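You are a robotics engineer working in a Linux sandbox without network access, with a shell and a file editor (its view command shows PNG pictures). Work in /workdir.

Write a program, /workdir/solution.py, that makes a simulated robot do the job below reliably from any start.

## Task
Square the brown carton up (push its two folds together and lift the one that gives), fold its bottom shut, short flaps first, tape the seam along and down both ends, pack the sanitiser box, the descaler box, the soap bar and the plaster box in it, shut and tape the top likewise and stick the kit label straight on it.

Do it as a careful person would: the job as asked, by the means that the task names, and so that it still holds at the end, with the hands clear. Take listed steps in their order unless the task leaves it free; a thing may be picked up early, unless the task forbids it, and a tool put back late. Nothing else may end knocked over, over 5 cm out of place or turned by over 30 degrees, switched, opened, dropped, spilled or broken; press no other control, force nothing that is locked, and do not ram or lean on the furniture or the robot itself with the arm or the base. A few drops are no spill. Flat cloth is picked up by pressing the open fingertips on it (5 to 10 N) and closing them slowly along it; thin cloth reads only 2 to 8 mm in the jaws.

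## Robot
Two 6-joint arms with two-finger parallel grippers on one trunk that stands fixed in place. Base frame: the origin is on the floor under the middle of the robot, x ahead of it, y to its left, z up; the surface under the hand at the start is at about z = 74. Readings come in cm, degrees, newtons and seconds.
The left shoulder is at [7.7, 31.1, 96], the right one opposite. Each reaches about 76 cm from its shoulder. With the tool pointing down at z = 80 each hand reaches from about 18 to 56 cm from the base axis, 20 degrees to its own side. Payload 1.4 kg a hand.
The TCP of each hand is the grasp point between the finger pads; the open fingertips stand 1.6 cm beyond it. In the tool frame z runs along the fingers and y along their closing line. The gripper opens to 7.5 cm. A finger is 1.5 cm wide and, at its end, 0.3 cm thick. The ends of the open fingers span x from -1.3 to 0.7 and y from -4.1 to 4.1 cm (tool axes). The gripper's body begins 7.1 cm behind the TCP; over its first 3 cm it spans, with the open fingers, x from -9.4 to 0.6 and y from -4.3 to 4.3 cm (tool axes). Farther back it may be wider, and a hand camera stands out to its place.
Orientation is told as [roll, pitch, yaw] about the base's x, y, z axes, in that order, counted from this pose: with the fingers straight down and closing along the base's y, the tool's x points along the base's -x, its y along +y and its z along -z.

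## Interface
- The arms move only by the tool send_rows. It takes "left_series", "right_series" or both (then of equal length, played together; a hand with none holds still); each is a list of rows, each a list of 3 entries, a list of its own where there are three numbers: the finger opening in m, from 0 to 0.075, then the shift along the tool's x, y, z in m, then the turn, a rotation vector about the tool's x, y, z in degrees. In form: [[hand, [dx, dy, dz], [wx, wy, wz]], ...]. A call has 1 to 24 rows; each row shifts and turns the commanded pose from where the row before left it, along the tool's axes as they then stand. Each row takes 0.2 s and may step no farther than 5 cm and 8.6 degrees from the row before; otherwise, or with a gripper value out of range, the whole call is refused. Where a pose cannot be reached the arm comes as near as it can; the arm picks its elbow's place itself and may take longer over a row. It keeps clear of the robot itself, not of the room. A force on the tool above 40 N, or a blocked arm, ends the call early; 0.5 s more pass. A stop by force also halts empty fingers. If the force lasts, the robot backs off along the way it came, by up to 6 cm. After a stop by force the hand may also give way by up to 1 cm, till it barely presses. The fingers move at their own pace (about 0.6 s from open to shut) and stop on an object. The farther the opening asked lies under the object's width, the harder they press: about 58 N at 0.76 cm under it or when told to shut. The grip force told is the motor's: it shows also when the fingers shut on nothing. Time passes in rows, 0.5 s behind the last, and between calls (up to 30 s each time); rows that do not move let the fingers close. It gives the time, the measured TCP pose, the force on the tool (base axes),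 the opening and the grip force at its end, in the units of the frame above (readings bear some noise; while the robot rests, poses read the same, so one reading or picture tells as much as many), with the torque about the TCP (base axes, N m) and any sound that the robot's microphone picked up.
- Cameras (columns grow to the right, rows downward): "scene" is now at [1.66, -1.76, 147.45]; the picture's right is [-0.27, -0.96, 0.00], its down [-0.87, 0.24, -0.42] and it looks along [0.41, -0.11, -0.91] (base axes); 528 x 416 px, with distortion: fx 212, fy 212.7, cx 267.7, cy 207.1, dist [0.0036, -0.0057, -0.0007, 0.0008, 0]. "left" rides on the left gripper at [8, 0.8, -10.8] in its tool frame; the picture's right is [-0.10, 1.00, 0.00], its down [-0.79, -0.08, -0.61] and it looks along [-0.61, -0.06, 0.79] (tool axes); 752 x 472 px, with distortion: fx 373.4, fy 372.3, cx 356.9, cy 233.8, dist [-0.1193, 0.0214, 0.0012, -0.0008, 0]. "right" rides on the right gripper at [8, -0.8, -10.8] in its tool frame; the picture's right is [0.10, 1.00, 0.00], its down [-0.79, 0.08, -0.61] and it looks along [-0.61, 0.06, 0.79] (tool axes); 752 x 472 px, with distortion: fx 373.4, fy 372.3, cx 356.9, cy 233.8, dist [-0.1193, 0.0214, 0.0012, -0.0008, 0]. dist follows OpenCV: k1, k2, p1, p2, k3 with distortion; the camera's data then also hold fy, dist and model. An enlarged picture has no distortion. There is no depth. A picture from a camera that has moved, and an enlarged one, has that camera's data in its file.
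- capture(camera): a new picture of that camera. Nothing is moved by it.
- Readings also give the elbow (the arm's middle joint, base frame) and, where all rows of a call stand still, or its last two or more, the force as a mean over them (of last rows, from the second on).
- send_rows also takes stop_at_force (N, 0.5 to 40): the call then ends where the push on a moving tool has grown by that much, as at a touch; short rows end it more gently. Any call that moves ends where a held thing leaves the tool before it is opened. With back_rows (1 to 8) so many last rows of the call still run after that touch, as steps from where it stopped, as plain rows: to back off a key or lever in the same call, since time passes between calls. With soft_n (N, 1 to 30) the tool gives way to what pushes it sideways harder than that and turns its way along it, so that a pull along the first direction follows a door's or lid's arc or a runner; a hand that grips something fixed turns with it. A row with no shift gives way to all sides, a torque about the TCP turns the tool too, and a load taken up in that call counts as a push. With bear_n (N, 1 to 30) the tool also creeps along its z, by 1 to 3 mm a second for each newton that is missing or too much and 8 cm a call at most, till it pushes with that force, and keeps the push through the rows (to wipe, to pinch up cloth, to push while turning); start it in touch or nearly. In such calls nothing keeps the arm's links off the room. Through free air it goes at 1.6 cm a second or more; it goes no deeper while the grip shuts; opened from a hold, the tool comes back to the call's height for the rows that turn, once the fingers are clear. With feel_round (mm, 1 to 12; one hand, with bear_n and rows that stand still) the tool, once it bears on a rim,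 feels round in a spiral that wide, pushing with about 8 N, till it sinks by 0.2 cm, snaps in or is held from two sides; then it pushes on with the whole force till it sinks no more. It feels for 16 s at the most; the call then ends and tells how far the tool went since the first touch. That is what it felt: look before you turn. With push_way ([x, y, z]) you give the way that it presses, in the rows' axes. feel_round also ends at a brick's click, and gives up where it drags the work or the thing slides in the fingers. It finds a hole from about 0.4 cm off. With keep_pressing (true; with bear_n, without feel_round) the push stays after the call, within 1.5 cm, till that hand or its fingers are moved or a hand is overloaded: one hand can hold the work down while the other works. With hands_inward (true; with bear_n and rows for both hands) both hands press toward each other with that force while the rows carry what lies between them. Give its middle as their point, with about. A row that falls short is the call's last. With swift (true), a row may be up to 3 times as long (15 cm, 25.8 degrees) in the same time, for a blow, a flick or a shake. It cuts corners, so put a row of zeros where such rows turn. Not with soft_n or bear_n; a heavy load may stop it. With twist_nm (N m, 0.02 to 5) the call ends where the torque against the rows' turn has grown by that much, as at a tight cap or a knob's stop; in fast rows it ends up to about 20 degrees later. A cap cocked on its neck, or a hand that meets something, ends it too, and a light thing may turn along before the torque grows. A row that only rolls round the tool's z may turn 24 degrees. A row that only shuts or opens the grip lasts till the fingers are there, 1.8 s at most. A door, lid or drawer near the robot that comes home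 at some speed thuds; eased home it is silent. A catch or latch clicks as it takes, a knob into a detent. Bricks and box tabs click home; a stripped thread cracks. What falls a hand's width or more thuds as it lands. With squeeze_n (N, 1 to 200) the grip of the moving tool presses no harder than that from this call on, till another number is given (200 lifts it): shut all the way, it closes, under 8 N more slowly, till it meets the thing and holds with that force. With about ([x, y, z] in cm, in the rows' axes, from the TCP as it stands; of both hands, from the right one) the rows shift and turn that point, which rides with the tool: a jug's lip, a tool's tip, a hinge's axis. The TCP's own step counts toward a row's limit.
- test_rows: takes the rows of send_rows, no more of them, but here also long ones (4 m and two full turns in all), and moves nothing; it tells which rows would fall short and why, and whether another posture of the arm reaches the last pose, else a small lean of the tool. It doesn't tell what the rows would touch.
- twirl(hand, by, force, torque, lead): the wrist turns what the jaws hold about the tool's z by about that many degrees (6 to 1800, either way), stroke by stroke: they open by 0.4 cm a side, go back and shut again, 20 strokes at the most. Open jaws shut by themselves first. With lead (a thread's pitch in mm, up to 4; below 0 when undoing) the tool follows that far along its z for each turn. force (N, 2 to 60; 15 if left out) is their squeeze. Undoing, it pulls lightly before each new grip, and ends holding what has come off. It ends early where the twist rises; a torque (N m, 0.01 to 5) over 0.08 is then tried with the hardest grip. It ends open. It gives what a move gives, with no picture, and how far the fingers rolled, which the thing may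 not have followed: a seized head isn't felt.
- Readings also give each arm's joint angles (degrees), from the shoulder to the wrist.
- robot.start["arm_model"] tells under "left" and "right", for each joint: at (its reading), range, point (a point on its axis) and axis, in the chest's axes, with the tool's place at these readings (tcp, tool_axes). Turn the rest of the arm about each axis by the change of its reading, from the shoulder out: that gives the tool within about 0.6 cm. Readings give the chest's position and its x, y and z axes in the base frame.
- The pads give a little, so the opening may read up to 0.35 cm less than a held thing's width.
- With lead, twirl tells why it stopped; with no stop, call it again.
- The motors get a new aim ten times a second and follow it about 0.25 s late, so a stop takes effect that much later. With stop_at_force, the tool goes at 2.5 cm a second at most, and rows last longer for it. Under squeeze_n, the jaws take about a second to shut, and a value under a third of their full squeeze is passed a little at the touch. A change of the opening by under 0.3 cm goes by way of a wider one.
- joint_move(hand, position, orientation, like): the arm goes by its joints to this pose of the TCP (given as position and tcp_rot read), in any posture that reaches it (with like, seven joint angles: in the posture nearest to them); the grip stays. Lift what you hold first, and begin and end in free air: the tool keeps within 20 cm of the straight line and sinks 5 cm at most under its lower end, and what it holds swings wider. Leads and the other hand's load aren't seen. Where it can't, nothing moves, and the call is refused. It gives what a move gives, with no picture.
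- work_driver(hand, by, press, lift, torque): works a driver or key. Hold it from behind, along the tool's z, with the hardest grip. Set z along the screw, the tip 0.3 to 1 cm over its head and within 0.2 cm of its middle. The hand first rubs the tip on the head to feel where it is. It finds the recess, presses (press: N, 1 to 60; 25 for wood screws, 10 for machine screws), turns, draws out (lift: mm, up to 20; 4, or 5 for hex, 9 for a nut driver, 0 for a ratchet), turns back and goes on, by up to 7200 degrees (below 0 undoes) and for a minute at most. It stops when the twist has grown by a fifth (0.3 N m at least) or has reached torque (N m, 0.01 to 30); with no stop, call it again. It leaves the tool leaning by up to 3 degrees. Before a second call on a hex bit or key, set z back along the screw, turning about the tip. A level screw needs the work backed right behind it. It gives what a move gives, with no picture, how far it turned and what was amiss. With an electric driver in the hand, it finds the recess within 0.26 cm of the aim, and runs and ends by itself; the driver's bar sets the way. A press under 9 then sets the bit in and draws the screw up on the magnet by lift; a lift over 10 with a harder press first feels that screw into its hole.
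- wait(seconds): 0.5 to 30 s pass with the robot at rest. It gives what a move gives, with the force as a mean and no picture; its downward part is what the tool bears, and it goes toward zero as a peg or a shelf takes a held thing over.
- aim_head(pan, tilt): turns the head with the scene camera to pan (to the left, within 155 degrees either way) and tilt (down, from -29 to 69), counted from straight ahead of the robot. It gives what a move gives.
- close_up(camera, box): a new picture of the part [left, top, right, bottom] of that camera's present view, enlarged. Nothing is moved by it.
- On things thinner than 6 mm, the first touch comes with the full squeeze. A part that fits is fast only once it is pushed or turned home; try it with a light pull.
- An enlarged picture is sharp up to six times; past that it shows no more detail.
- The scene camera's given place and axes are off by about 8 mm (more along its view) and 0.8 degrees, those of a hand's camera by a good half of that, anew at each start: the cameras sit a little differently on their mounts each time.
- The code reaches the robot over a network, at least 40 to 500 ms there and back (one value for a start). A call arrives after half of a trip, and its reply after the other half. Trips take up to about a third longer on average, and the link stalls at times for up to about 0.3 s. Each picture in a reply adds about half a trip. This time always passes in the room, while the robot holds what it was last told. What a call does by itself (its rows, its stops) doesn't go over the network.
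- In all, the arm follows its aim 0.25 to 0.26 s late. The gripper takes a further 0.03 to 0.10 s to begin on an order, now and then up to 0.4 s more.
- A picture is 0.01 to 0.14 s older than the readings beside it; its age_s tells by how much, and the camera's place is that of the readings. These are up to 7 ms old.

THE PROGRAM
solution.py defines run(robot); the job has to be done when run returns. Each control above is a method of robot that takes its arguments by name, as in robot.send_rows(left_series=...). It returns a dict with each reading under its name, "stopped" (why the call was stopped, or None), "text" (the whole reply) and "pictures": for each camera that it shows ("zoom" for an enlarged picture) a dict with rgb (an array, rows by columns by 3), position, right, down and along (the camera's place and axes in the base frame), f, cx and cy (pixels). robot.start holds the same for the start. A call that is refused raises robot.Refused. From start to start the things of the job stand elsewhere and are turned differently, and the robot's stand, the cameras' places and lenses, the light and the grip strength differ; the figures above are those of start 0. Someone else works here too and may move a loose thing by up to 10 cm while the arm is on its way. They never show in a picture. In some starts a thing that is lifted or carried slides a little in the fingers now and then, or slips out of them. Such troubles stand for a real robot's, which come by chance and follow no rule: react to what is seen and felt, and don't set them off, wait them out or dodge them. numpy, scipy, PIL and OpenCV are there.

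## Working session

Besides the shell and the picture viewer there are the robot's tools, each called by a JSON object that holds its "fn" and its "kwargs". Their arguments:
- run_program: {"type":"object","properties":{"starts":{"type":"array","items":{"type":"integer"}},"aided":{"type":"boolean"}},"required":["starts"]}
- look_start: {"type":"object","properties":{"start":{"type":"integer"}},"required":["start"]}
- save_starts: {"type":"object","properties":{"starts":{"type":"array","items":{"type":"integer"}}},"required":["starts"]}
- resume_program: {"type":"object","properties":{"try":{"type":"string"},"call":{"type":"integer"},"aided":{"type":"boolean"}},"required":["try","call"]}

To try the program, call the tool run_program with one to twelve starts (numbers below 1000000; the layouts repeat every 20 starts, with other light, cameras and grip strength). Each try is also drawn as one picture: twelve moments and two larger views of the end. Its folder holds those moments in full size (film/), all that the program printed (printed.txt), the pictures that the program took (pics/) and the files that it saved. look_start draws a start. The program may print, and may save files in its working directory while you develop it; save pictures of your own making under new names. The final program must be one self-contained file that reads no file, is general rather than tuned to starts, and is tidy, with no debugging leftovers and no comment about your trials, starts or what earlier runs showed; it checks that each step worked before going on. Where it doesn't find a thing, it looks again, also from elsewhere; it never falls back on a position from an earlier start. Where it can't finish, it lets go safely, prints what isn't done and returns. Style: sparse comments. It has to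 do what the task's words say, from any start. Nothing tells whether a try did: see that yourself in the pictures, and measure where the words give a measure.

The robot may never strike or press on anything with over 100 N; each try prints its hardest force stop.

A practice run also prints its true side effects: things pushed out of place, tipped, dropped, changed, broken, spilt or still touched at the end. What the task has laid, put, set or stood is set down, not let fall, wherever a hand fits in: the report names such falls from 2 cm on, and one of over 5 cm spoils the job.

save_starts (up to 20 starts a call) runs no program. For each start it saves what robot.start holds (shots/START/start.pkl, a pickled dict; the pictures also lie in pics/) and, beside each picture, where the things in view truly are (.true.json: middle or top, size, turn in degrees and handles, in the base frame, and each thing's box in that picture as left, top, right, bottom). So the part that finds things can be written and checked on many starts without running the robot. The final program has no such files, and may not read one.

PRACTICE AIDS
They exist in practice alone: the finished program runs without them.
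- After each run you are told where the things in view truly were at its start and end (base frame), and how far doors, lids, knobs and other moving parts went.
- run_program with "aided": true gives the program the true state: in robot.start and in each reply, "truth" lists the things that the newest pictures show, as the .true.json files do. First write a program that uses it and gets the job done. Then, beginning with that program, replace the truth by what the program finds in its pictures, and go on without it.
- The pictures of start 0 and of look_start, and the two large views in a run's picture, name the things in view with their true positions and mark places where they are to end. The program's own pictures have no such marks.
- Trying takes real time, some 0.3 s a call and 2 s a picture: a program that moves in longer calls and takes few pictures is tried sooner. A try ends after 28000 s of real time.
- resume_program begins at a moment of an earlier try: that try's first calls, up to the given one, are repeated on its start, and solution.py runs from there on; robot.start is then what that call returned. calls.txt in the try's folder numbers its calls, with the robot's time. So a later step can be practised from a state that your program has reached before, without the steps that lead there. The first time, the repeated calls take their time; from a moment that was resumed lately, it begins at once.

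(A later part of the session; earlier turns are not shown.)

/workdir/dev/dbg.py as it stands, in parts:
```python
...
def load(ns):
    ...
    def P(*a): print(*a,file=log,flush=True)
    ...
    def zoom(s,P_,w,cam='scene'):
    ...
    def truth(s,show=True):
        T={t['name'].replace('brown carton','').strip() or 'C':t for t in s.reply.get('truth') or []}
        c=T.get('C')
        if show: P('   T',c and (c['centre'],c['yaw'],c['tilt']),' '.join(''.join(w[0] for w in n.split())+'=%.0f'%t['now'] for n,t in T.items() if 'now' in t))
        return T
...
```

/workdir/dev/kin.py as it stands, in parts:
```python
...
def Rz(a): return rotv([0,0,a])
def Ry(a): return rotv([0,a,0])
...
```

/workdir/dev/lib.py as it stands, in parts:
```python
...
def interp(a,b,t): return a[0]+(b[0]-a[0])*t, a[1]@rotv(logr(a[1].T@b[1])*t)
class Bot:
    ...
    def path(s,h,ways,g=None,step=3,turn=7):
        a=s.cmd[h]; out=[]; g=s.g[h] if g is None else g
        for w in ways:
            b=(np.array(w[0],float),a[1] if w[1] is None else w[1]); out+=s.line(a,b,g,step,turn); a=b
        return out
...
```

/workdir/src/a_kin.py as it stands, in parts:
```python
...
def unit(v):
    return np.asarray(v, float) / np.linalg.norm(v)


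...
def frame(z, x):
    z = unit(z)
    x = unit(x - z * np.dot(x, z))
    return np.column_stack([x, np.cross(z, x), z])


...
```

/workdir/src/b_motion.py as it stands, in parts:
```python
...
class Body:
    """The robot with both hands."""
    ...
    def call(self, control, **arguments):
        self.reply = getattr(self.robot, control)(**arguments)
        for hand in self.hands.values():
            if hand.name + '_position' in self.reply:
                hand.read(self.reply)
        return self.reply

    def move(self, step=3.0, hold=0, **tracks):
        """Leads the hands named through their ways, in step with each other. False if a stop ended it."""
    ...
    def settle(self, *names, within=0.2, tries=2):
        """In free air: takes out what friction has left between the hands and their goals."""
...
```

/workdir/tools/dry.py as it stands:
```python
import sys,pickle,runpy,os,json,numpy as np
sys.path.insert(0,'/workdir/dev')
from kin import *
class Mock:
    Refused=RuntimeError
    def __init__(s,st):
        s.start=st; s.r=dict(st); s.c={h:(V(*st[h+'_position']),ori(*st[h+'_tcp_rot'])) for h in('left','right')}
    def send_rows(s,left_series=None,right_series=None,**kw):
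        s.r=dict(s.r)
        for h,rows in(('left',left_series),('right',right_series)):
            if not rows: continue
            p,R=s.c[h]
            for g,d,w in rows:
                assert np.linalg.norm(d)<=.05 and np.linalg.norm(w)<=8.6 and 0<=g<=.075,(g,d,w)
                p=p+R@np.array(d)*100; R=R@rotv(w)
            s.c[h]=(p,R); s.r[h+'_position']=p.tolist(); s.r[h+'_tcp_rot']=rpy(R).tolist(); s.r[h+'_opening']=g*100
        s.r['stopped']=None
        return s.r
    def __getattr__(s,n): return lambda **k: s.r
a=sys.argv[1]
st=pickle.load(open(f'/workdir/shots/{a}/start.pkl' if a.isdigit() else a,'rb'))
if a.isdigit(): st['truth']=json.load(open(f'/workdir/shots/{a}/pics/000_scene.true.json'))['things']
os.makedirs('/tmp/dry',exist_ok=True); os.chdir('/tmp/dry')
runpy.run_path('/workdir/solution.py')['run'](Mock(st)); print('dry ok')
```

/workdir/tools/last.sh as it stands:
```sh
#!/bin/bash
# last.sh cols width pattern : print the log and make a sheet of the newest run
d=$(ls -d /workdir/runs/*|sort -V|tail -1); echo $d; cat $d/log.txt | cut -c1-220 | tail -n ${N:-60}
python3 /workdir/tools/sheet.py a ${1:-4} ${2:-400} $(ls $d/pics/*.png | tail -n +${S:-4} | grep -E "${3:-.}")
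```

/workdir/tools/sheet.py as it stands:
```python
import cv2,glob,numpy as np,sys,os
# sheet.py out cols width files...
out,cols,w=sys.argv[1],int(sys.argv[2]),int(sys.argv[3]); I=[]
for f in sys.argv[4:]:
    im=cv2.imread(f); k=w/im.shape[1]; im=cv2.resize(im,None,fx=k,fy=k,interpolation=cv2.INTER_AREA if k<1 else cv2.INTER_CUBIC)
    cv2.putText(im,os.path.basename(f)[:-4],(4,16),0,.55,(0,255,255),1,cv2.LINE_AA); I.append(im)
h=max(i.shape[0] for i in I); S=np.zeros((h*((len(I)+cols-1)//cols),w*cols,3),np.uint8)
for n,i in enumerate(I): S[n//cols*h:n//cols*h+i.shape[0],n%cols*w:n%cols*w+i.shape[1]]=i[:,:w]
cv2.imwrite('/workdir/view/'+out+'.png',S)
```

```bash
cd /workdir; tools/last.sh 2 528 | sed 's/.name.*.now./now/'
```

```text
/workdir/runs/023_start2
   T ([46.9, -7.4, 74.2], -81.0, 0) lbf=0 fbf=0 lw=2 bbf=0 bw=178 ltf=0 ftf=0 btf=0
L 4.9 [49.2 -7.5 80.3] err [-0.   0.   0.2] [-0. -0. -0.] F [-2.  3.  0.] o 7.49  
R 4.9 [ 34.5 -22.9  79. ] err [-0.5  0.  -0.5] [ 0.  1. -0.] F [0. 1. 2.] o 0.01  
R 5.9 [ 34.5 -22.9  79. ] err [-0.4  0.1 -0.3] [ 0.  1. -0.] F [ 0. -1. -1.] o 0.01  
R 6.9 [ 34.5 -22.9  79. ] err [0. 0. 0.] [ 0.  0. -0.] F [ 1.  0. -2.] o 0.01  
L 8.5 [49.2 -7.5 76.3] err [-0.9  0.7  0.4] [2. 2. 0.] F [-3.  4. 12.] o 7.46  
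R 8.5 [ 34.5 -22.9  75.2] err [-0.3  0.  -0.4] [ 0.  1. -0.] F [-1.  0.  1.] o 0.01  
R 9.8 [ 35.6 -22.8  75.2] err [ 0.1 -0.1 -0.5] [-0.  0.  0.] F [-1. -0. -0.] o 0.01  
   T ([47.1, -7.6, 74.2], -81.0, 0) lw=2 bbf=0 ltf=0 ftf=0 lbf=0 fbf=0 bw=178 btf=0
R 10.7 [ 36.3 -22.6  75.2] err [-0.  -0.1 -0.3] [ 0.  0. -0.] F [-1. -1. -1.] o 0.01  
   T ([47.1, -7.7, 74.2], -80.0, 0) lw=2 bbf=-0 ltf=0 ftf=0 lbf=0 fbf=0 bw=178 btf=0
R 11.7 [ 36.6 -22.6  75.5] err [-0.3 -0.2 -0.5] [ 0.  1. -0.] F [-2. -1. -2.] o 0.01  
   T ([47.1, -7.7, 74.2], -80.0, 0) lw=2 bbf=-1 ltf=0 ftf=0 lbf=0 fbf=0 bw=178 btf=0
R 12.7 [ 37.  -22.5  75.8] err [-0.5 -0.3 -0.8] [-0.  2. -1.] F [-3. -3. -2.] o 0.01  
   T ([47.2, -7.8, 74.2], -80.0, 0) lw=2 bbf=-1 ltf=0 ftf=0 lbf=0 fbf=0 bw=178 btf=0
R 13.7 [ 37.7 -22.4  75.8] err [-0.5 -0.5 -0.7] [-1.  2. -1.] F [-3. -3. -2.] o 0.01  
   T ([47.8, -7.9, 74.2], -80.0, 0) lw=2 bbf=-0 ltf=0 ftf=0 lbf=0 fbf=0 bw=178 btf=0
R 14.8 [ 38.7 -22.3  75.8] err [-0.6 -0.6 -0.8] [-1.  2. -1.] F [-4. -4. -0.] o 0.01  
   T ([48.4, -7.8, 74.2], -78.0, 0) lw=2 bbf=0 ltf=0 ftf=0 lbf=0 fbf=0 bw=178 btf=0
R 16.2 [ 40.1 -22.   75.8] err [-1.2 -0.7 -1. ] [-1.  3. -1.] F [-6. -5.  6.] o 0.01  
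   T ([48.8, -7.7, 74.2], -77.0, 0) lw=2 bbf=0 ltf=0 ftf=0 lbf=0 fbf=0 bw=178 btf=0
R 17.7 [ 39.9 -22.1  76.6] err [-0.8 -0.4 -0.8] [-0.  3. -1.] F [ 1. -1. -1.] o 1.98  
   T ([49.6, -6.9, 74.2], -76.0, 0) lw=2 bbf=0 ltf=-0 ftf=0 lbf=0 fbf=0 bw=178 btf=0
R 19.0 [ 39.7 -22.1  77.4] err [-0.7 -0.2 -0.7] [ 0.  2. -1.] F [ 1.  0. -3.] o 4.0  
   T ([49.6, -6.9, 74.2], -76.0, 0) lw=2 bbf=0 ltf=-0 ftf=0 lbf=0 fbf=0 bw=178 btf=0
R 20.4 [ 39.5 -22.1  78.2] err [-0.8 -0.1 -0.5] [ 0.  2. -0.] F [ 1.  1. -2.] o 5.99  
   T ([49.6, -7.0, 74.2], -76.0, 0) lw=2 bbf=0 ltf=-0 ftf=0 lbf=0 fbf=0 bw=178 btf=0
R 21.8 [ 39.4 -22.2  78.8] err [-0.8 -0.  -0.4] [ 0.  2. -0.] F [ 1. -0. -1.] o 7.48  
   T ([49.6, -7.0, 74.2], -76.0, 0) lw=2 bbf=0 ltf=-0 ftf=0 lbf=0 fbf=0 bw=178 btf=0
R 23.5 [ 40.1 -22.   75.8] err [-0.4 -0.  -0.2] [ 0.  2. -0.] F [-5. -4.  7.] o 0.01  
   T ([49.6, -7.0, 74.2], -76.0, 0) lw=2 bbf=1 ltf=-0 ftf=0 lbf=0 fbf=0 bw=178 btf=0
R 25.8 [ 33.2 -23.1  77. ] err [-0.4  0.1 -0.1] [-0.  1. -0.] F [-0.  1.  1.] o 0.01  
   T ([49.6, -7.0, 74.2], -76.0, 0) lw=2 ltf=-0 ftf=0 lbf=0 fbf=0 bbf=0 bw=178 btf=0
   T ([49.6, -7.0, 74.2], -76.0, 0) lw=2 ltf=-0 ftf=0 lbf=0 fbf=0 bbf=0 bw=178 btf=0
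```

View /workdir/view/a.png

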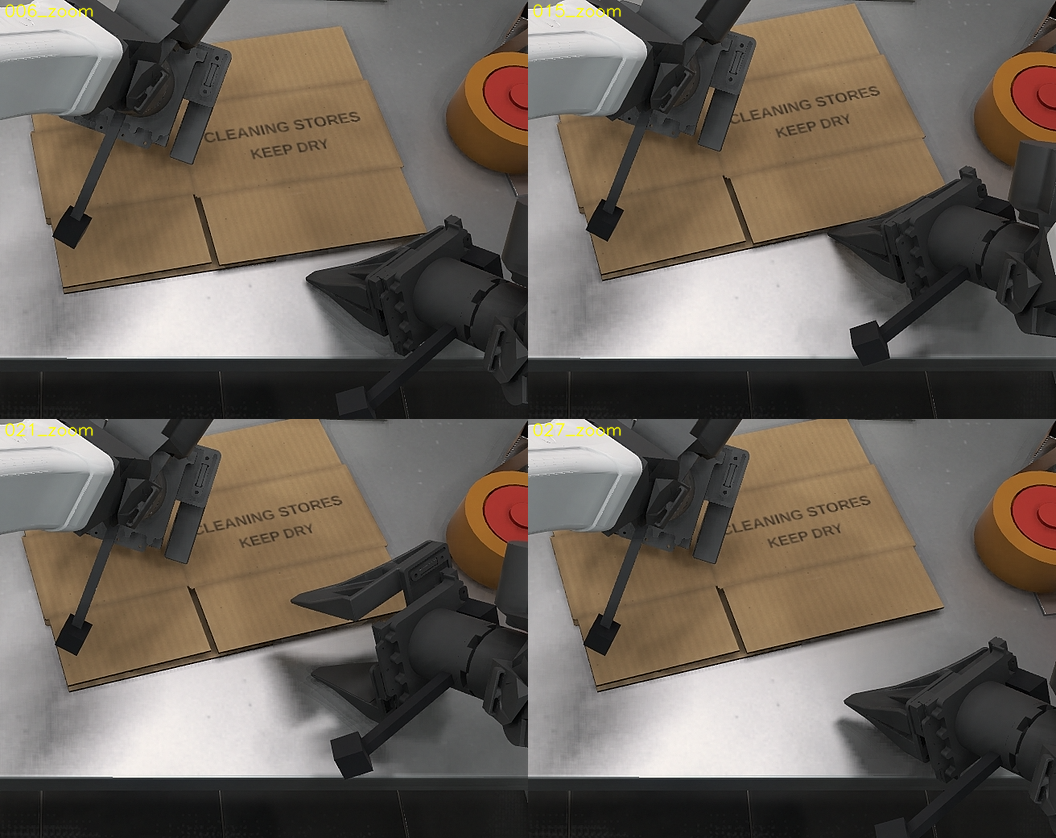

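```bash
cd /workdir; cat > solution.py <<'EOF'
import sys
sys.path.insert(0,'/workdir/dev')
import dbg; dbg.load(globals())
def tip(p,R,F=ZERO,g=None,off=ZERO): return Way(vec(*p)-R@(1.6*Z+off),R,vec(*F),np.cross(R@(1.6*Z+off),F),g)
def run(robot):
  b=Body(robot)
  for G in (0,7.5):
    c=b.truth()['C']; S=Rz(c['yaw'])@X; A=Rz(90)@S; O=vec(*c['centre'][:2],74)-10*S
    at=lambda s,a,z=0: O+s*S+a*A+z*Z
    Zm=lambda: b.zoom(at(20,-8,3),65)
    RL=Rz(-25)@Ry(-35)@DOWN
    d=Rz(20)@A
    RR=frame(d*sin(55)-Z*cos(55),Rz(90)@d)
    low=Y*G/2*(-1 if RR[2,1]>0 else 1)
    R=lambda s,a,z,F=ZERO,g=G: tip(at(s,a,z),RR,F,g,off=.4*X+low)
    if not G: b.move(left=[tip(at(-5,0,18),RL,g=7.5),tip(at(11,3,5),RL)],right=[tip(at(22,-4,18),Rz(-45)@Ry(-25)@DOWN,g=0)])
    b.move(right=R(22.5,-13.7,4),hold=2)
    b.settle(RIGHT)
    b.move(left=tip(at(11,3,1),RL,(0,0,-8)),right=R(22.5,-13.7,0,-2*Z),step=1)
    z0=(b.right.p+b.right.R@(1.6*Z+.4*X+low))[2]-74; P('z0',z0)
    for a,z,f in ((-12,0,-1*Z),(-11.5,0,2*A),(-11.4,.3,3*A),(-11.3,.6,3*A),(-11,.9,3*A),(-10.5,1.2,3*A),(-9.5,1.2,3*A),(-8,.8,3*A-Z)):
        b.move(right=R(22.5,a,z+z0,f),step=.4); b.truth()
    Zm()
    b.move(right=R(22.5,-15,2),step=1); b.truth(); Zm()
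EOF
python3 tools/dry.py 2 2>&1 | tail -1
```

```text
dry ok
```

{"fn": "run_program", "kwargs": {"starts": [2], "aided": true}}

```text
start 2: the program ran to its end; ended at 39 s after 31 calls; force stops 1, the hardest at 40 N; side effects: none; picture: runs/024_start2/film.png
truly, at the start (base frame, cm): brown carton middle [46.9, -7.4, 74.2], turned -81.0 degrees; sanitiser box middle [36.3, 16.4, 76.6], turned 75.0 degrees; brown carton inside top [42.5, -8.2, 81.3], turned -81.0 degrees; descaler box middle [38.9, 28.1, 76.3], turned 80.0 degrees; soap bar middle [44.5, 14.5, 76.1], turned 75.0 degrees; plaster box middle [47.1, 26.3, 76.2], turned 80.0 degrees; kit label middle [57.5, 16.2, 81.5], turned -77.0 degrees; brown carton left bottom flap middle [38.2, -5.8, 74.8], turned to 0.0 degrees (shut 90.0, open 0.0); brown carton front bottom flap middle [38.4, -8.9, 74.2], turned to 0.0 degrees (shut 90.0, open 0.0); brown carton left wall middle [46.4, -4.5, 74.8], turned to 2.0 degrees (shut 90.0, open 0.0); brown carton back bottom flap middle [40.7, -22.7, 75.1], turned to 0.0 degrees (shut 90.0, open 0.0); brown carton back wall middle [49.2, -21.2, 75.1], turned to 178.0 degrees (shut 90.0, open 0.0); brown carton left top flap middle [54.5, -3.1, 74.8], turned to 0.0 degrees (shut 90.0, open 0.0); stores board middle [41.7, 21.3, 74.4], turned 77.0 degrees; brown carton front top flap middle [55.4, -6.0, 74.2], turned to 0.0 degrees (shut 90.0, open 0.0); brown carton back top flap middle [57.7, -19.8, 75.1], turned to 0.0 degrees (shut 90.0, open 0.0)
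truly, at the end (base frame, cm): brown carton middle [51.2, -6.2, 74.2], turned -67.0 degrees; sanitiser box middle [36.3, 16.4, 76.6], turned 75.0 degrees; brown carton inside top [47.1, -8.0, 81.4], turned -67.0 degrees; descaler box middle [38.9, 28.1, 76.3], turned 80.0 degrees; soap bar middle [44.5, 14.5, 76.1], turned 75.0 degrees; plaster box middle [47.1, 26.3, 76.2], turned 80.0 degrees; kit label middle [57.5, 16.2, 81.5], turned -77.0 degrees; brown carton left wall middle [50.0, -3.4, 74.8], turned to 2.0 degrees (shut 90.0, open 0.0); brown carton front bottom flap middle [43.3, -9.6, 74.2], turned to 0.1 degrees (shut 90.0, open 0.0); brown carton left bottom flap middle [42.5, -6.7, 74.8], turned to 0.0 degrees (shut 90.0, open 0.0); brown carton front top flap middle [59.1, -2.7, 74.2], turned to 0.8 degrees (shut 90.0, open 0.0); brown carton left top flap middle [57.6, -0.1, 74.8], turned to -0.4 degrees (shut 90.0, open 0.0); brown carton back bottom flap middle [48.9, -22.5, 75.1], turned to -1.2 degrees (shut 90.0, open 0.0); brown carton right bottom flap middle [50.4, -25.1, 74.4], turned to -0.1 degrees (shut 90.0, open 0.0); brown carton back wall middle [56.8, -19.0, 75.1], turned to 178.0 degrees (shut 90.0, open 0.0); brown carton back top flap middle [64.7, -15.6, 75.1], turned to -0.5 degrees (shut 90.0, open 0.0)
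truly, parts that move: brown carton left bottom flap turns from 90 (shut) to 0 (open) degrees: 0 at the start, 0 to 0 on the way, 0 at the end; brown carton front bottom flap turns from 90 (shut) to 0 (open) degrees: 0 at the start, 0 to 0.1 on the way, 0.1 at the end; brown carton left wall turns from 90 (shut) to 0 (open) degrees: 2 at the start, 2 to 2 on the way, 2 at the end; brown carton back bottom flap turns from 90 (shut) to 0 (open) degrees: 0 at the start, -5.7 to 0.2 on the way, -1.2 at the end; brown carton back wall turns from 90 (shut) to 0 (open) degrees: 178 at the start, 178 to 178 on the way, 178 at the end; brown carton left top flap turns from 90 (shut) to 0 (open) degrees: 0 at the start, -0.4 to 0 on the way, -0.4 at the end; brown carton front top flap turns from 90 (shut) to 0 (open) degrees: 0 at the start, 0 to 0.8 on the way, 0.8 at the end; brown carton back top flap turns from 90 (shut) to 0 (open) degrees: 0 at the start, -0.5 to 0 on the way, -0.5 at the end
```

```bash
cd /workdir; tools/last.sh 2 528 | sed 's/ [lfrb]tf=[-0-9]*//g'
```

```text
/workdir/runs/024_start2
   T ([46.9, -7.4, 74.2], -81.0, 0) lbf=0 fbf=0 lw=2 bbf=0 bw=178
L 3.9 [49.2 -7.5 80.3] err [-0.2  0.2  0.2] [-0. -0. -0.] F [-2.  2. -0.] o 7.49  
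R 3.9 [ 44.3 -19.4  93.5] err [-0.   0.  -0.2] [ 0. -0. -0.] F [-1. -0.  0.] o 0.0  
R 6.9 [ 34.4 -22.9  78.9] err [-0.8  0.2 -0.7] [ 0.  2. -0.] F [1. 0. 1.] o 0.0  
R 7.9 [ 34.4 -22.9  78.9] err [-0.2 -0.1 -0.1] [ 1.  0. -0.] F [-0.  2. -0.] o 0.0  
R 8.8 [ 34.4 -22.9  78.9] err [ 0.1 -0.   0.4] [ 0. -1. -0.] F [-1.  0. -2.] o 0.0  
L 10.4 [49.2 -7.5 76.3] err [-1.5  1.1  0.4] [3. 3. 0.] F [-4.  4. 16.] o 7.46  
R 10.4 [ 34.4 -22.9  74.9] err [-0.3  0.  -0.3] [1. 2. 0.] F [ 0. -1.  1.] o 0.0  
z0 -0.32265989069058776
R 12.0 [ 36.1 -22.6  74.6] err [ 0.2 -0.2  0. ] [-0.  0. -0.] F [-1. -1. -1.] o 0.0  
   T ([47.0, -7.5, 74.2], -80.0, 0) lw=2 bbf=0 lbf=0 fbf=0 bw=178
R 13.3 [ 36.5 -22.5  74.6] err [ 0.5 -0.5  0. ] [-1. -0. -1.] F [-4. -2. -2.] o 0.0  
   T ([47.6, -7.9, 74.2], -80.0, 0) lw=2 bbf=0 lbf=0 fbf=0 bw=178
R 14.3 [ 36.6 -22.5  74.9] err [ 0.6 -0.6 -0. ] [-1. -0. -2.] F [-2. -2. -3.] o 0.0  
   T ([47.7, -7.9, 74.2], -79.0, 0) lw=2 bbf=-2 lbf=0 fbf=0 bw=178
R 15.0 [ 36.7 -22.5  75.2] err [ 0.6 -0.7 -0.2] [-1. -0. -2.] F [-2. -2. -4.] o 0.0  
   T ([47.7, -8.0, 74.2], -79.0, 0) lw=2 bbf=-2 lbf=0 fbf=0 bw=178
R 16.0 [ 37.  -22.5  75.5] err [ 0.6 -0.8 -0.1] [-1. -0. -2.] F [-2. -1. -3.] o 0.0  
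   T ([47.8, -8.0, 74.2], -79.0, 0) lw=2 bbf=-5 lbf=0 fbf=0 bw=178
R 17.1 [ 37.5 -22.4  75.8] err [ 0.5 -1.  -0.3] [-1.  0. -3.] F [-3. -2. -4.] o 0.0  
   T ([48.0, -8.0, 74.2], -78.0, 0) lw=2 bbf=-6 lbf=0 fbf=0 bw=178
R 18.3 [ 38.5 -22.2  75.8] err [ 0.5 -1.3 -0.4] [-2.  0. -3.] F [-5. -4. -3.] o 0.0  
   T ([48.4, -8.0, 74.2], -76.0, 0) lw=2 bbf=-5 lbf=0 fbf=0 bw=178
R 19.7 [ 40.  -22.   75.4] err [ 0.4 -1.5 -0.5] [-3.  1. -4.] F [-6. -4.  4.] o 0.0  
   T ([49.1, -7.7, 74.2], -73.0, 0) lw=2 bbf=-2 lbf=0 fbf=0 bw=178
R 22.0 [ 33.1 -23.1  76.9] err [-0.5  0.1  0.1] [ 0.  1. -0.] F [ 0.  1. -2.] o 0.0  
   T ([49.1, -7.7, 74.2], -73.0, 0) lw=2 lbf=0 fbf=0 bbf=-1 bw=178
   T ([49.1, -7.7, 74.2], -73.0, 0) lw=2 lbf=0 fbf=0 bbf=-1 bw=178
R 23.8 [ 40.6 -23.5  82. ] err [ 0.4 -0.1  0.4] [-0. -1.  0.] F [-1.  0. -2.] o 7.51  
R 24.8 [ 40.6 -23.5  82. ] err [ 0.3 -0.1  0.4] [-0. -1.  0.] F [2. 0. 0.] o 7.51  
R 25.8 [ 40.6 -23.5  82. ] err [0.2 0.  0.4] [-0. -1.  0.] F [ 0. -0.  1.] o 7.51  
L 27.4 [51.4 -7.4 76.3] err [-1.   0.8  0.3] [ 1.  3. -0.] F [-6.  6. 13.] o 7.47  
R 27.4 [ 40.6 -23.5  78. ] err [-0.3  0.2 -0.2] [0. 1. 0.] F [-4. -2.  5.] o 7.51  
z0 -0.17907850453930507
R 29.4 [ 42.2 -23.   77.8] err [-0.8 -0.4  0. ] [ 1.  2. -1.] F [1. 1. 0.] o 7.5 stopped in row 5 (right hand): the force on the tool passed its limit  
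   T ([49.1, -7.8, 74.2], -73.0, 0) lw=2 bbf=-1 lbf=0 fbf=0 bw=178
R 30.8 [ 42.7 -22.8  77.8] err [ 0.5 -0.2  0.4] [ 0. -1. -0.] F [-3. -2.  4.] o 7.51  
   T ([49.5, -7.5, 74.2], -72.0, 0) lw=2 bbf=-1 lbf=0 fbf=0 bw=178
R 31.7 [ 42.8 -22.8  78.1] err [ 0.6 -0.2  0.1] [-0. -1. -0.] F [-3. -0. -2.] o 7.51  
   T ([49.6, -7.4, 74.2], -71.0, 0) lw=2 bbf=-1 lbf=0 fbf=0 bw=178
R 32.5 [ 42.9 -22.8  78.4] err [ 0.7 -0.3  0.1] [-0. -1. -0.] F [-2.  0. -3.] o 7.51  
   T ([49.6, -7.4, 74.2], -71.0, 0) lw=2 bbf=-2 lbf=0 fbf=0 bw=178
R 33.5 [ 43.1 -22.7  78.7] err [ 0.5 -0.3 -0.2] [-1. -1. -1.] F [-2. -1. -4.] o 7.51  
   T ([49.7, -7.4, 74.2], -71.0, 0) lw=2 bbf=-2 lbf=0 fbf=0 bw=178
R 34.4 [ 43.6 -22.5  79. ] err [ 0.5 -0.5 -0.2] [-1. -1. -1.] F [-2. -2. -3.] o 7.51  
   T ([49.8, -7.4, 74.3], -70.0, 1) lw=2 bbf=-3 lbf=0 fbf=0 bw=178
R 35.6 [ 44.6 -22.2  79. ] err [ 0.7 -0.7 -0. ] [-2. -1. -2.] F [-4. -2.  0.] o 7.51  
   T ([50.3, -7.1, 74.3], -68.0, 1) lw=2 bbf=-4 lbf=0 fbf=0 bw=178
R 37.0 [ 46.  -21.8  78.6] err [ 0.7 -0.4  0. ] [-1. -1. -1.] F [-4. -0.  1.] o 7.51  
   T ([51.2, -6.3, 74.3], -66.0, 1) lw=2 bbf=-3 fbf=0 lbf=0 bw=178
R 39.3 [ 39.3 -23.9  80. ] err [-0.1  0.  -0.2] [-1. -0. -0.] F [ 1.  0. -2.] o 7.51  
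   T ([51.2, -6.2, 74.2], -67.0, 0) lw=2 fbf=0 lbf=0 bbf=-1 rbf=-0 bw=178
```

```bash
cd /workdir; cat > solution.py <<'EOF'
import sys
sys.path.insert(0,'/workdir/dev')
import dbg; dbg.load(globals())
def tip(p,R,F=ZERO,g=None,off=ZERO): return Way(vec(*p)-R@(1.4*Z+off),R,vec(*F),np.cross(R@(1.4*Z+off),F),g)
def run(robot):
    b=Body(robot)
    c=b.truth()['C']; S=Rz(c['yaw'])@X; A=Rz(90)@S; O=vec(*c['centre'][:2],74)-10*S
    at=lambda s,a,z=0: O+s*S+a*A+z*Z
    Zm=lambda: b.zoom(at(17,0,5),85)
    RL=Rz(-35)@Ry(-38)@DOWN
    RR=lambda l: frame(A*sin(l)-Z*cos(l),-S)
    d=unit(at(17,1)-at(22,-12))
    H=lambda f: tip(at(17,1,1.2),RL,-14*Z-.7*f*d)
    b.move(left=[tip(at(-5,0,18),RL,g=7.5),tip(at(17,1,5),RL)],right=[tip(at(24,-8,18),Rz(-45)@Ry(-15)@DOWN,g=0),tip(at(22,-13.7,4),RR(0),g=0)],hold=2)
    b.settle(LEFT,RIGHT)
    b.move(left=H(0),right=tip(at(22,-13.7,0),RR(0),(0,0,-1)),step=1)
    b.move(left=[H(0),H(3)],right=[tip(at(22,-12.3),RR(0),-Z),tip(at(22,-12.2),RR(0),3*d-Z)],step=.5); b.truth()
    b.move(left=H(8),right=[tip(at(22,-12.2,0),RR(25),8*d)],step=1); b.truth(); Zm()
    for a in (5,10,15,20,30,40,55,70):
        f=8*max(0,1-a/70)
        b.move(left=H(f),right=tip(at(22,-5-7.2*cos(a),7.2*sin(a)),RR(25),f*d+2*Z),step=.5); b.truth()
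        if a in(20,55): Zm()
    b.move(right=tip(at(22,-5.5,5),RR(25)),step=.5); b.truth(); Zm()
    b.move(right=tip(at(22,-12,3),RR(25)),step=1); b.truth()
    b.call('wait',seconds=3); b.truth(); Zm()
EOF
python3 tools/dry.py 2 2>&1 | tail -1
```

```text
dry ok
```

{"fn": "run_program", "kwargs": {"starts": [2], "aided": true}}

```text
start 2: the program ran to its end; ended at 31 s after 22 calls; force stops 0; side effects: kit carton back is still touched; kit carton left is still touched; picture: runs/025_start2/film.png
truly, at the start (base frame, cm): brown carton middle [46.9, -7.4, 74.2], turned -81.0 degrees; sanitiser box middle [36.3, 16.4, 76.6], turned 75.0 degrees; brown carton inside top [42.5, -8.2, 81.3], turned -81.0 degrees; descaler box middle [38.9, 28.1, 76.3], turned 80.0 degrees; soap bar middle [44.5, 14.5, 76.1], turned 75.0 degrees; plaster box middle [47.1, 26.3, 76.2], turned 80.0 degrees; kit label middle [57.5, 16.2, 81.5], turned -77.0 degrees; brown carton left bottom flap middle [38.2, -5.8, 74.8], turned to 0.0 degrees (shut 90.0, open 0.0); brown carton front bottom flap middle [38.4, -8.9, 74.2], turned to 0.0 degrees (shut 90.0, open 0.0); brown carton left wall middle [46.4, -4.5, 74.8], turned to 2.0 degrees (shut 90.0, open 0.0); brown carton back bottom flap middle [40.7, -22.7, 75.1], turned to 0.0 degrees (shut 90.0, open 0.0); brown carton back wall middle [49.2, -21.2, 75.1], turned to 178.0 degrees (shut 90.0, open 0.0); brown carton left top flap middle [54.5, -3.1, 74.8], turned to 0.0 degrees (shut 90.0, open 0.0); stores board middle [41.7, 21.3, 74.4], turned 77.0 degrees; brown carton front top flap middle [55.4, -6.0, 74.2], turned to 0.0 degrees (shut 90.0, open 0.0); brown carton back top flap middle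 [57.7, -19.8, 75.1], turned to 0.0 degrees (shut 90.0, open 0.0)
truly, at the end (base frame, cm): brown carton middle [47.1, -7.7, 74.2], turned -80.0 degrees; sanitiser box middle [36.3, 16.4, 76.6], turned 75.0 degrees; brown carton inside top [42.7, -8.5, 81.3], turned -80.0 degrees; descaler box middle [38.9, 28.1, 76.3], turned 80.0 degrees; soap bar middle [44.5, 14.5, 76.1], turned 75.0 degrees; plaster box middle [47.1, 26.3, 76.2], turned 80.0 degrees; kit label middle [57.5, 16.2, 81.5], turned -77.0 degrees; brown carton back bottom flap middle [41.0, -23.0, 75.4], turned to -5.6 degrees (shut 90.0, open 0.0); brown carton left wall middle [46.6, -4.7, 74.8], turned to 2.0 degrees (shut 90.0, open 0.0); brown carton back wall middle [49.5, -21.5, 75.0], turned to 178.0 degrees (shut 90.0, open 0.0); brown carton right bottom flap middle [41.9, -25.9, 74.4], turned to 0.0 degrees (shut 90.0, open 0.0); brown carton front bottom flap middle [38.6, -9.2, 74.2], turned to 0.1 degrees (shut 90.0, open 0.0); brown carton front top flap middle [55.7, -6.3, 74.2], turned to 0.1 degrees (shut 90.0, open 0.0); brown carton left bottom flap middle [38.5, -6.1, 74.8], turned to 0.0 degrees (shut 90.0, open 0.0); brown carton left top flap middle [54.8, -3.4, 74.8], turned to 0.0 degrees (shut 90.0, open 0.0); brown carton back top flap middle [58.0, -20.0, 75.0], turned to 0.0 degrees (shut 90.0, open 0.0)
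truly, parts that move: brown carton left bottom flap turns from 90 (shut) to 0 (open) degrees: 0 at the start, 0 to 0 on the way, 0 at the end; brown carton front bottom flap turns from 90 (shut) to 0 (open) degrees: 0 at the start, 0 to 0.1 on the way, 0.1 at the end; brown carton left wall turns from 90 (shut) to 0 (open) degrees: 2 at the start, 2 to 2 on the way, 2 at the end; brown carton back bottom flap turns from 90 (shut) to 0 (open) degrees: 0 at the start, -21.3 to 0.2 on the way, -5.6 at the end; brown carton back wall turns from 90 (shut) to 0 (open) degrees: 178 at the start, 178 to 178 on the way, 178 at the end; brown carton left top flap turns from 90 (shut) to 0 (open) degrees: 0 at the start, 0 to 0 on the way, 0 at the end; brown carton front top flap turns from 90 (shut) to 0 (open) degrees: 0 at the start, 0 to 0.1 on the way, 0.1 at the end; brown carton back top flap turns from 90 (shut) to 0 (open) degrees: 0 at the start, 0 to 0 on the way, 0 at the end
```

```bash
cd /workdir; tools/last.sh 3 500 | sed 's/ [lfrb]tf=[-0-9]*//g'
```

```text
/workdir/runs/025_start2
   T ([46.9, -7.4, 74.2], -81.0, 0) lbf=0 fbf=0 lw=2 bbf=0 bw=178
L 4.7 [ 48.3 -13.7  80.1] err [-0.2 -0.   0.3] [-0. -0.  0.] F [-2.  3.  0.] o 7.49  
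R 4.7 [ 35.2 -21.4  79.4] err [-0.2 -0.  -0.3] [-0.  0.  0.] F [0. 1. 1.] o 0.01  
L 5.7 [ 48.3 -13.7  80.1] err [ 0.  -0.1  0.2] [-0. -0.  0.] F [-4.  4.  0.] o 7.49  
R 5.7 [ 35.2 -21.4  79.4] err [-0.2 -0.  -0.2] [ 0.  0. -0.] F [-0.  0.  0.] o 0.01  
L 6.6 [ 48.3 -13.7  80.1] err [ 0.  -0.   0.1] [-0.  0.  0.] F [-3.  4. -0.] o 7.49  
R 6.6 [ 35.2 -21.4  79.4] err [-0.2 -0.  -0.2] [ 0.  0. -0.] F [-1.  1. -1.] o 0.01  
L 8.8 [ 48.3 -13.7  76.3] err [-1.3  1.   0.1] [ 2.  4. -0.] F [-4.  6. 23.] o 7.48  
R 8.8 [ 35.2 -21.4  75.4] err [-0.4 -0.1 -0.1] [ 0.  1. -0.] F [-1. -1.  6.] o 0.01  
L 10.6 [ 48.3 -13.7  76.3] err [-1.4  0.9  0.1] [ 2.  4. -0.] F [-4.  7. 23.] o 7.48  
R 10.6 [ 36.7 -21.2  75.4] err [-0.   0.1  0.1] [ 0.  0. -1.] F [-3. -1.  2.] o 0.01  
   T ([46.9, -7.5, 74.2], -80.0, 0) bbf=0 lw=2 bw=178 fbf=0 lbf=0
L 13.8 [ 48.3 -13.7  76.3] err [-1.5  0.7  0.1] [ 2.  4. -1.] F [-1.  8. 23.] o 7.48  
R 13.8 [ 36.1 -21.3  75.3] err [0.6 0.1 0.5] [ 1. -1. -1.] F [-4. -3. -3.] o 0.01  
   T ([47.0, -7.5, 74.2], -80.0, 0) bbf=-3 lw=2 bw=178 fbf=0 lbf=0
L 15.1 [ 48.3 -13.7  76.3] err [-1.5  0.7  0.1] [ 2.  4. -1.] F [-1.  7. 24.] o 7.48  
R 15.1 [ 36.2 -21.2  75.9] err [0.6 0.1 0.5] [ 1. -1. -0.] F [-4. -2. -4.] o 0.01  
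   T ([47.0, -7.5, 74.2], -80.0, 0) bbf=-8 lw=2 bw=178 fbf=0 lbf=0
L 16.1 [ 48.3 -13.7  76.3] err [-1.5  0.8  0.1] [ 2.  4. -1.] F [-2.  7. 24.] o 7.48  
R 16.1 [ 36.3 -21.2  76.5] err [0.6 0.1 0.4] [ 1. -1. -0.] F [-4. -3. -6.] o 0.01  
   T ([47.0, -7.5, 74.2], -80.0, 0) bbf=-13 lw=2 bw=178 fbf=0 lbf=0
L 17.1 [ 48.3 -13.7  76.3] err [-1.5  0.7  0.1] [ 2.  4. -1.] F [-2.  8. 23.] o 7.48  
R 17.1 [ 36.4 -21.2  77.1] err [0.6 0.1 0.3] [ 1. -1. -0.] F [-4. -3. -7.] o 0.01  
   T ([47.0, -7.6, 74.2], -80.0, 0) bbf=-17 lw=2 bw=178 fbf=0 lbf=0
L 18.1 [ 48.3 -13.7  76.3] err [-1.4  0.8  0.1] [ 2.  4. -1.] F [-4.  8. 24.] o 7.48  
R 18.1 [ 36.6 -21.2  77.7] err [0.6 0.1 0.3] [ 1. -1. -0.] F [-2. -2. -6.] o 0.01  
   T ([47.0, -7.6, 74.2], -80.0, 0) bbf=-21 lw=2 bw=178 fbf=0 lbf=0
L 19.4 [ 48.3 -13.7  76.3] err [-1.3  0.7  0.1] [ 2.  4. -0.] F [-3.  6. 24.] o 7.48  
R 19.4 [ 37.1 -21.1  78.9] err [0.3 0.2 0.3] [ 1. -0. -0.] F [-1.  0. -3.] o 0.01  
   T ([47.0, -7.6, 74.2], -80.0, 0) bbf=-6 rbf=0 lw=2 bw=178 fbf=0 lbf=0
L 20.6 [ 48.3 -13.7  76.3] err [-1.3  0.8  0.1] [ 2.  3. -0.] F [-4.  4. 23.] o 7.48  
R 20.6 [ 37.8 -21.   79.9] err [2.7 0.8 2.2] [ 3. -6.  0.] F [-0. -1. -2.] o 0.01  
   T ([47.0, -7.6, 74.2], -80.0, 0) bbf=-6 lw=2 bw=178 rbf=0 fbf=0 lbf=0
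L 22.0 [ 48.3 -13.7  76.3] err [-1.2  0.8  0.1] [ 2.  3. -0.] F [-5.  5. 24.] o 7.48  
R 22.0 [ 39.2 -20.8  81.2] err [1.7 0.6 1.5] [ 2. -4.  0.] F [-0. -2. -1.] o 0.01  
   T ([47.1, -7.6, 74.2], -80.0, 0) bbf=-6 lw=2 bw=178 fbf=0 rbf=0 lbf=0
L 23.4 [ 48.3 -13.7  76.3] err [-0.9  1.   0.1] [2. 3. 0.] F [-4.  5. 23.] o 7.48  
R 23.4 [ 40.8 -20.5  82. ] err [0.4 0.5 0.6] [ 2. -1. -0.] F [-2. -1.  2.] o 0.01  
   T ([47.1, -7.6, 74.2], -80.0, 0) bbf=-6 lw=2 bw=178 fbf=0 rbf=0 lbf=0
R 25.2 [ 42.8 -20.2  80.3] err [-0.5  0.2 -0.1] [ 1.  1. -0.] F [-2.  0.  1.] o 0.01  
   T ([47.1, -7.7, 74.2], -80.0, 0) bbf=-6 rbf=0 lw=2 bw=178 fbf=0 lbf=0
R 27.3 [ 36.3 -21.2  78.3] err [-1.   0.  -0.2] [ 1.  2. -0.] F [ 1.  0. -1.] o 0.01  
   T ([47.1, -7.7, 74.2], -80.0, 0) bbf=-6 lw=2 bw=178 rbf=0 fbf=0 lbf=0
   T ([47.1, -7.7, 74.2], -80.0, 0) bbf=-6 lw=2 bw=178 rbf=0 fbf=0 lbf=0
```

```bash
cd /workdir
cat > solution.py <<'EOF'
import sys
sys.path.insert(0,'/workdir/dev')
import dbg; dbg.load(globals())
def tip(p,R,F=ZERO,g=None,off=ZERO): return Way(vec(*p)-R@(1.4*Z+off),R,vec(*F),np.cross(R@(1.4*Z+off),F),g)
def run(robot):
    b=Body(robot)
    c=b.truth()['C']; S=Rz(c['yaw'])@X; A=Rz(90)@S; O=vec(*c['centre'][:2],74)-10*S
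    at=lambda s,a,z=0: O+s*S+a*A+z*Z
    Zm=lambda: b.zoom(at(17,0,5),85)
    RL=Rz(-35)@Ry(-35)@DOWN
    RR=lambda l: frame(A*sin(l)-Z*cos(l),-S)
    d=unit(at(18,1)-at(22,-12))
    H=lambda f: tip(at(14,1,1.2),RL,-13*Z-.7*f*d)
    b.move(left=[tip(at(-5,0,18),RL,g=0),tip(at(14,1,5),RL)],right=[tip(at(24,-8,18),Rz(-45)@Ry(-15)@DOWN,g=0),tip(at(22,-13.7,4),RR(0),g=0)],hold=2)
    b.settle(LEFT,RIGHT)
    b.move(left=H(0),right=tip(at(22,-13.7,0),RR(0),(0,0,-1)),step=1)
    b.move(left=[H(0),H(3)],right=[tip(at(22,-12.3),RR(0),-Z),tip(at(22,-12.2),RR(0),3*d-Z)],step=.5); b.truth()
    b.move(left=H(8),right=[tip(at(22,-12.2,0),RR(25),8*d)],step=1); b.truth()
    for a in (8,16,25,35,45,55,65):
        f=np.interp(a,[0,35,65],[8,8,4.5])
        b.move(left=H(f),right=tip(at(22,-5-7.2*cos(a),7.2*sin(a)),RR(25),f*d+Z*(5*min(1,a/16)-f*sin(a))/cos(a)),step=.5); b.truth()
    Zm()
    b.move(left=H(0),right=[tip(at(22,-11,4),RR(25)),tip(at(23,-9.5,.5),RR(25),2*A)],step=1); b.truth(); Zm()
    dl=Rz(15)@S
    RA=frame(dl*sin(48)-Z*cos(48),Rz(-90)@dl)
    Pn=lambda sh,f: tip(at(23-sh,-9.5,.35),RR(25),-13*Z-f*S+A)
    b.move(left=[tip(at(14,1,6),RL),tip(at(-1.5,-4,5),RA)]); b.move(right=Pn(0,0),step=1); b.truth()
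    b.move(left=tip(at(-1.5,-4,.1),RA),step=1); b.truth(); Zm()
    b.move(right=Pn(2.5,6),step=.5); b.truth(); Zm()
    for th in (5,12,20,30,45,60,75,90,100,106):
        sh=2.5+12*(th/106)**2; rad=np.interp(th,[0,30,70],[5,3,0]); 
        t=S*sin(th)+Z*cos(th); r=S*cos(th)-Z*sin(th); F=rad*r+3.6*min(1,th/16)*t
        b.move(right=Pn(sh,5+F@S),left=tip(at(20-sh-20*cos(th)+np.interp(th,[0,60],[.6,0]),-4,20*sin(th)-np.interp(th,[0,60],[.8,1.5])),RA,F),step=.8); b.truth()
        if th in(20,60,106): Zm()
    b.move(left=tip(at(-5,-4,20),RA),step=1); b.truth()
    b.move(right=[tip(b.right.p,RR(25)),tip(b.right.p-6*A+3*Z,RR(25))],step=1)
    b.call('wait',seconds=3); b.truth(); Zm()
EOF
python3 tools/dry.py 2 2>&1 | tail -1
```

```text
<run_path>.Trouble: the right hand cannot reach [32. -7. 74.]
```

{"fn": "run_program", "kwargs": {"starts": [2], "aided": true}}

```text
start 2: the program ran to its end; ended at 60 s after 39 calls; force stops 0; side effects: none; picture: runs/026_start2/film.png
truly, at the start (base frame, cm): brown carton middle [46.9, -7.4, 74.2], turned -81.0 degrees; sanitiser box middle [36.3, 16.4, 76.6], turned 75.0 degrees; brown carton inside top [42.5, -8.2, 81.3], turned -81.0 degrees; descaler box middle [38.9, 28.1, 76.3], turned 80.0 degrees; soap bar middle [44.5, 14.5, 76.1], turned 75.0 degrees; plaster box middle [47.1, 26.3, 76.2], turned 80.0 degrees; kit label middle [57.5, 16.2, 81.5], turned -77.0 degrees; brown carton left bottom flap middle [38.2, -5.8, 74.8], turned to 0.0 degrees (shut 90.0, open 0.0); brown carton front bottom flap middle [38.4, -8.9, 74.2], turned to 0.0 degrees (shut 90.0, open 0.0); brown carton left wall middle [46.4, -4.5, 74.8], turned to 2.0 degrees (shut 90.0, open 0.0); brown carton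 back bottom flap middle [40.7, -22.7, 75.1], turned to 0.0 degrees (shut 90.0, open 0.0); brown carton back wall middle [49.2, -21.2, 75.1], turned to 178.0 degrees (shut 90.0, open 0.0); brown carton left top flap middle [54.5, -3.1, 74.8], turned to 0.0 degrees (shut 90.0, open 0.0); stores board middle [41.7, 21.3, 74.4], turned 77.0 degrees; brown carton front top flap middle [55.4, -6.0, 74.2], turned to 0.0 degrees (shut 90.0, open 0.0); brown carton back top flap middle [57.7, -19.8, 75.1], turned to 0.0 degrees (shut 90.0, open 0.0)
truly, at the end (base frame, cm): brown carton middle [50.9, 0.0, 74.2], turned -96.0 degrees; sanitiser box middle [37.3, 17.6, 76.6], turned 84.0 degrees; brown carton inside top [46.4, 0.5, 81.3], turned -96.0 degrees; descaler box middle [38.6, 29.6, 76.3], turned 86.0 degrees; soap bar middle [45.4, 16.7, 76.1], turned 81.0 degrees; plaster box middle [46.8, 28.6, 76.2], turned 86.0 degrees; kit label middle [57.5, 16.2, 81.5], turned -77.0 degrees; brown carton back bottom flap middle [41.3, -13.0, 76.8], turned to -30.0 degrees (shut 90.0, open 0.0); brown carton right bottom flap middle [40.9, -16.0, 74.4], turned to -0.1 degrees (shut 90.0, open 0.0); brown carton front bottom flap middle [42.3, 0.9, 74.2], turned to 0.1 degrees (shut 90.0, open 0.0); brown carton left bottom flap middle [43.0, 3.9, 74.8], turned to 0.0 degrees (shut 90.0, open 0.0); brown carton back wall middle [49.4, -13.9, 75.1], turned to 178.0 degrees (shut 90.0, open 0.0); brown carton left wall middle [51.2, 3.0, 74.8], turned to 2.0 degrees (shut 90.0, open 0.0); stores board middle [42.0, 23.2, 74.4], turned 83.0 degrees; brown carton left top flap middle [59.4, 2.2, 74.8], turned to 0.0 degrees (shut 90.0, open 0.0); label feeder middle [61.2, 17.0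, 77.7], turned -77.0 degrees
truly, parts that move: brown carton left bottom flap turns from 90 (shut) to 0 (open) degrees: 0 at the start, 0 to 0 on the way, 0 at the end; brown carton front bottom flap turns from 90 (shut) to 0 (open) degrees: 0 at the start, 0 to 0.1 on the way, 0.1 at the end; brown carton left wall turns from 90 (shut) to 0 (open) degrees: 2 at the start, 2 to 2 on the way, 2 at the end; brown carton back bottom flap turns from 90 (shut) to 0 (open) degrees: 0 at the start, -64.3 to 0 on the way, -30 at the end; brown carton back wall turns from 90 (shut) to 0 (open) degrees: 178 at the start, 178 to 178 on the way, 178 at the end; brown carton left top flap turns from 90 (shut) to 0 (open) degrees: 0 at the start, 0 to 0 on the way, 0 at the end; brown carton front top flap turns from 90 (shut) to 0 (open) degrees: 0 at the start, 0 to 0.1 on the way, 0.1 at the end; brown carton back top flap turns from 90 (shut) to 0 (open) degrees: 0 at the start, 0 to 0 on the way, 0 at the end
```

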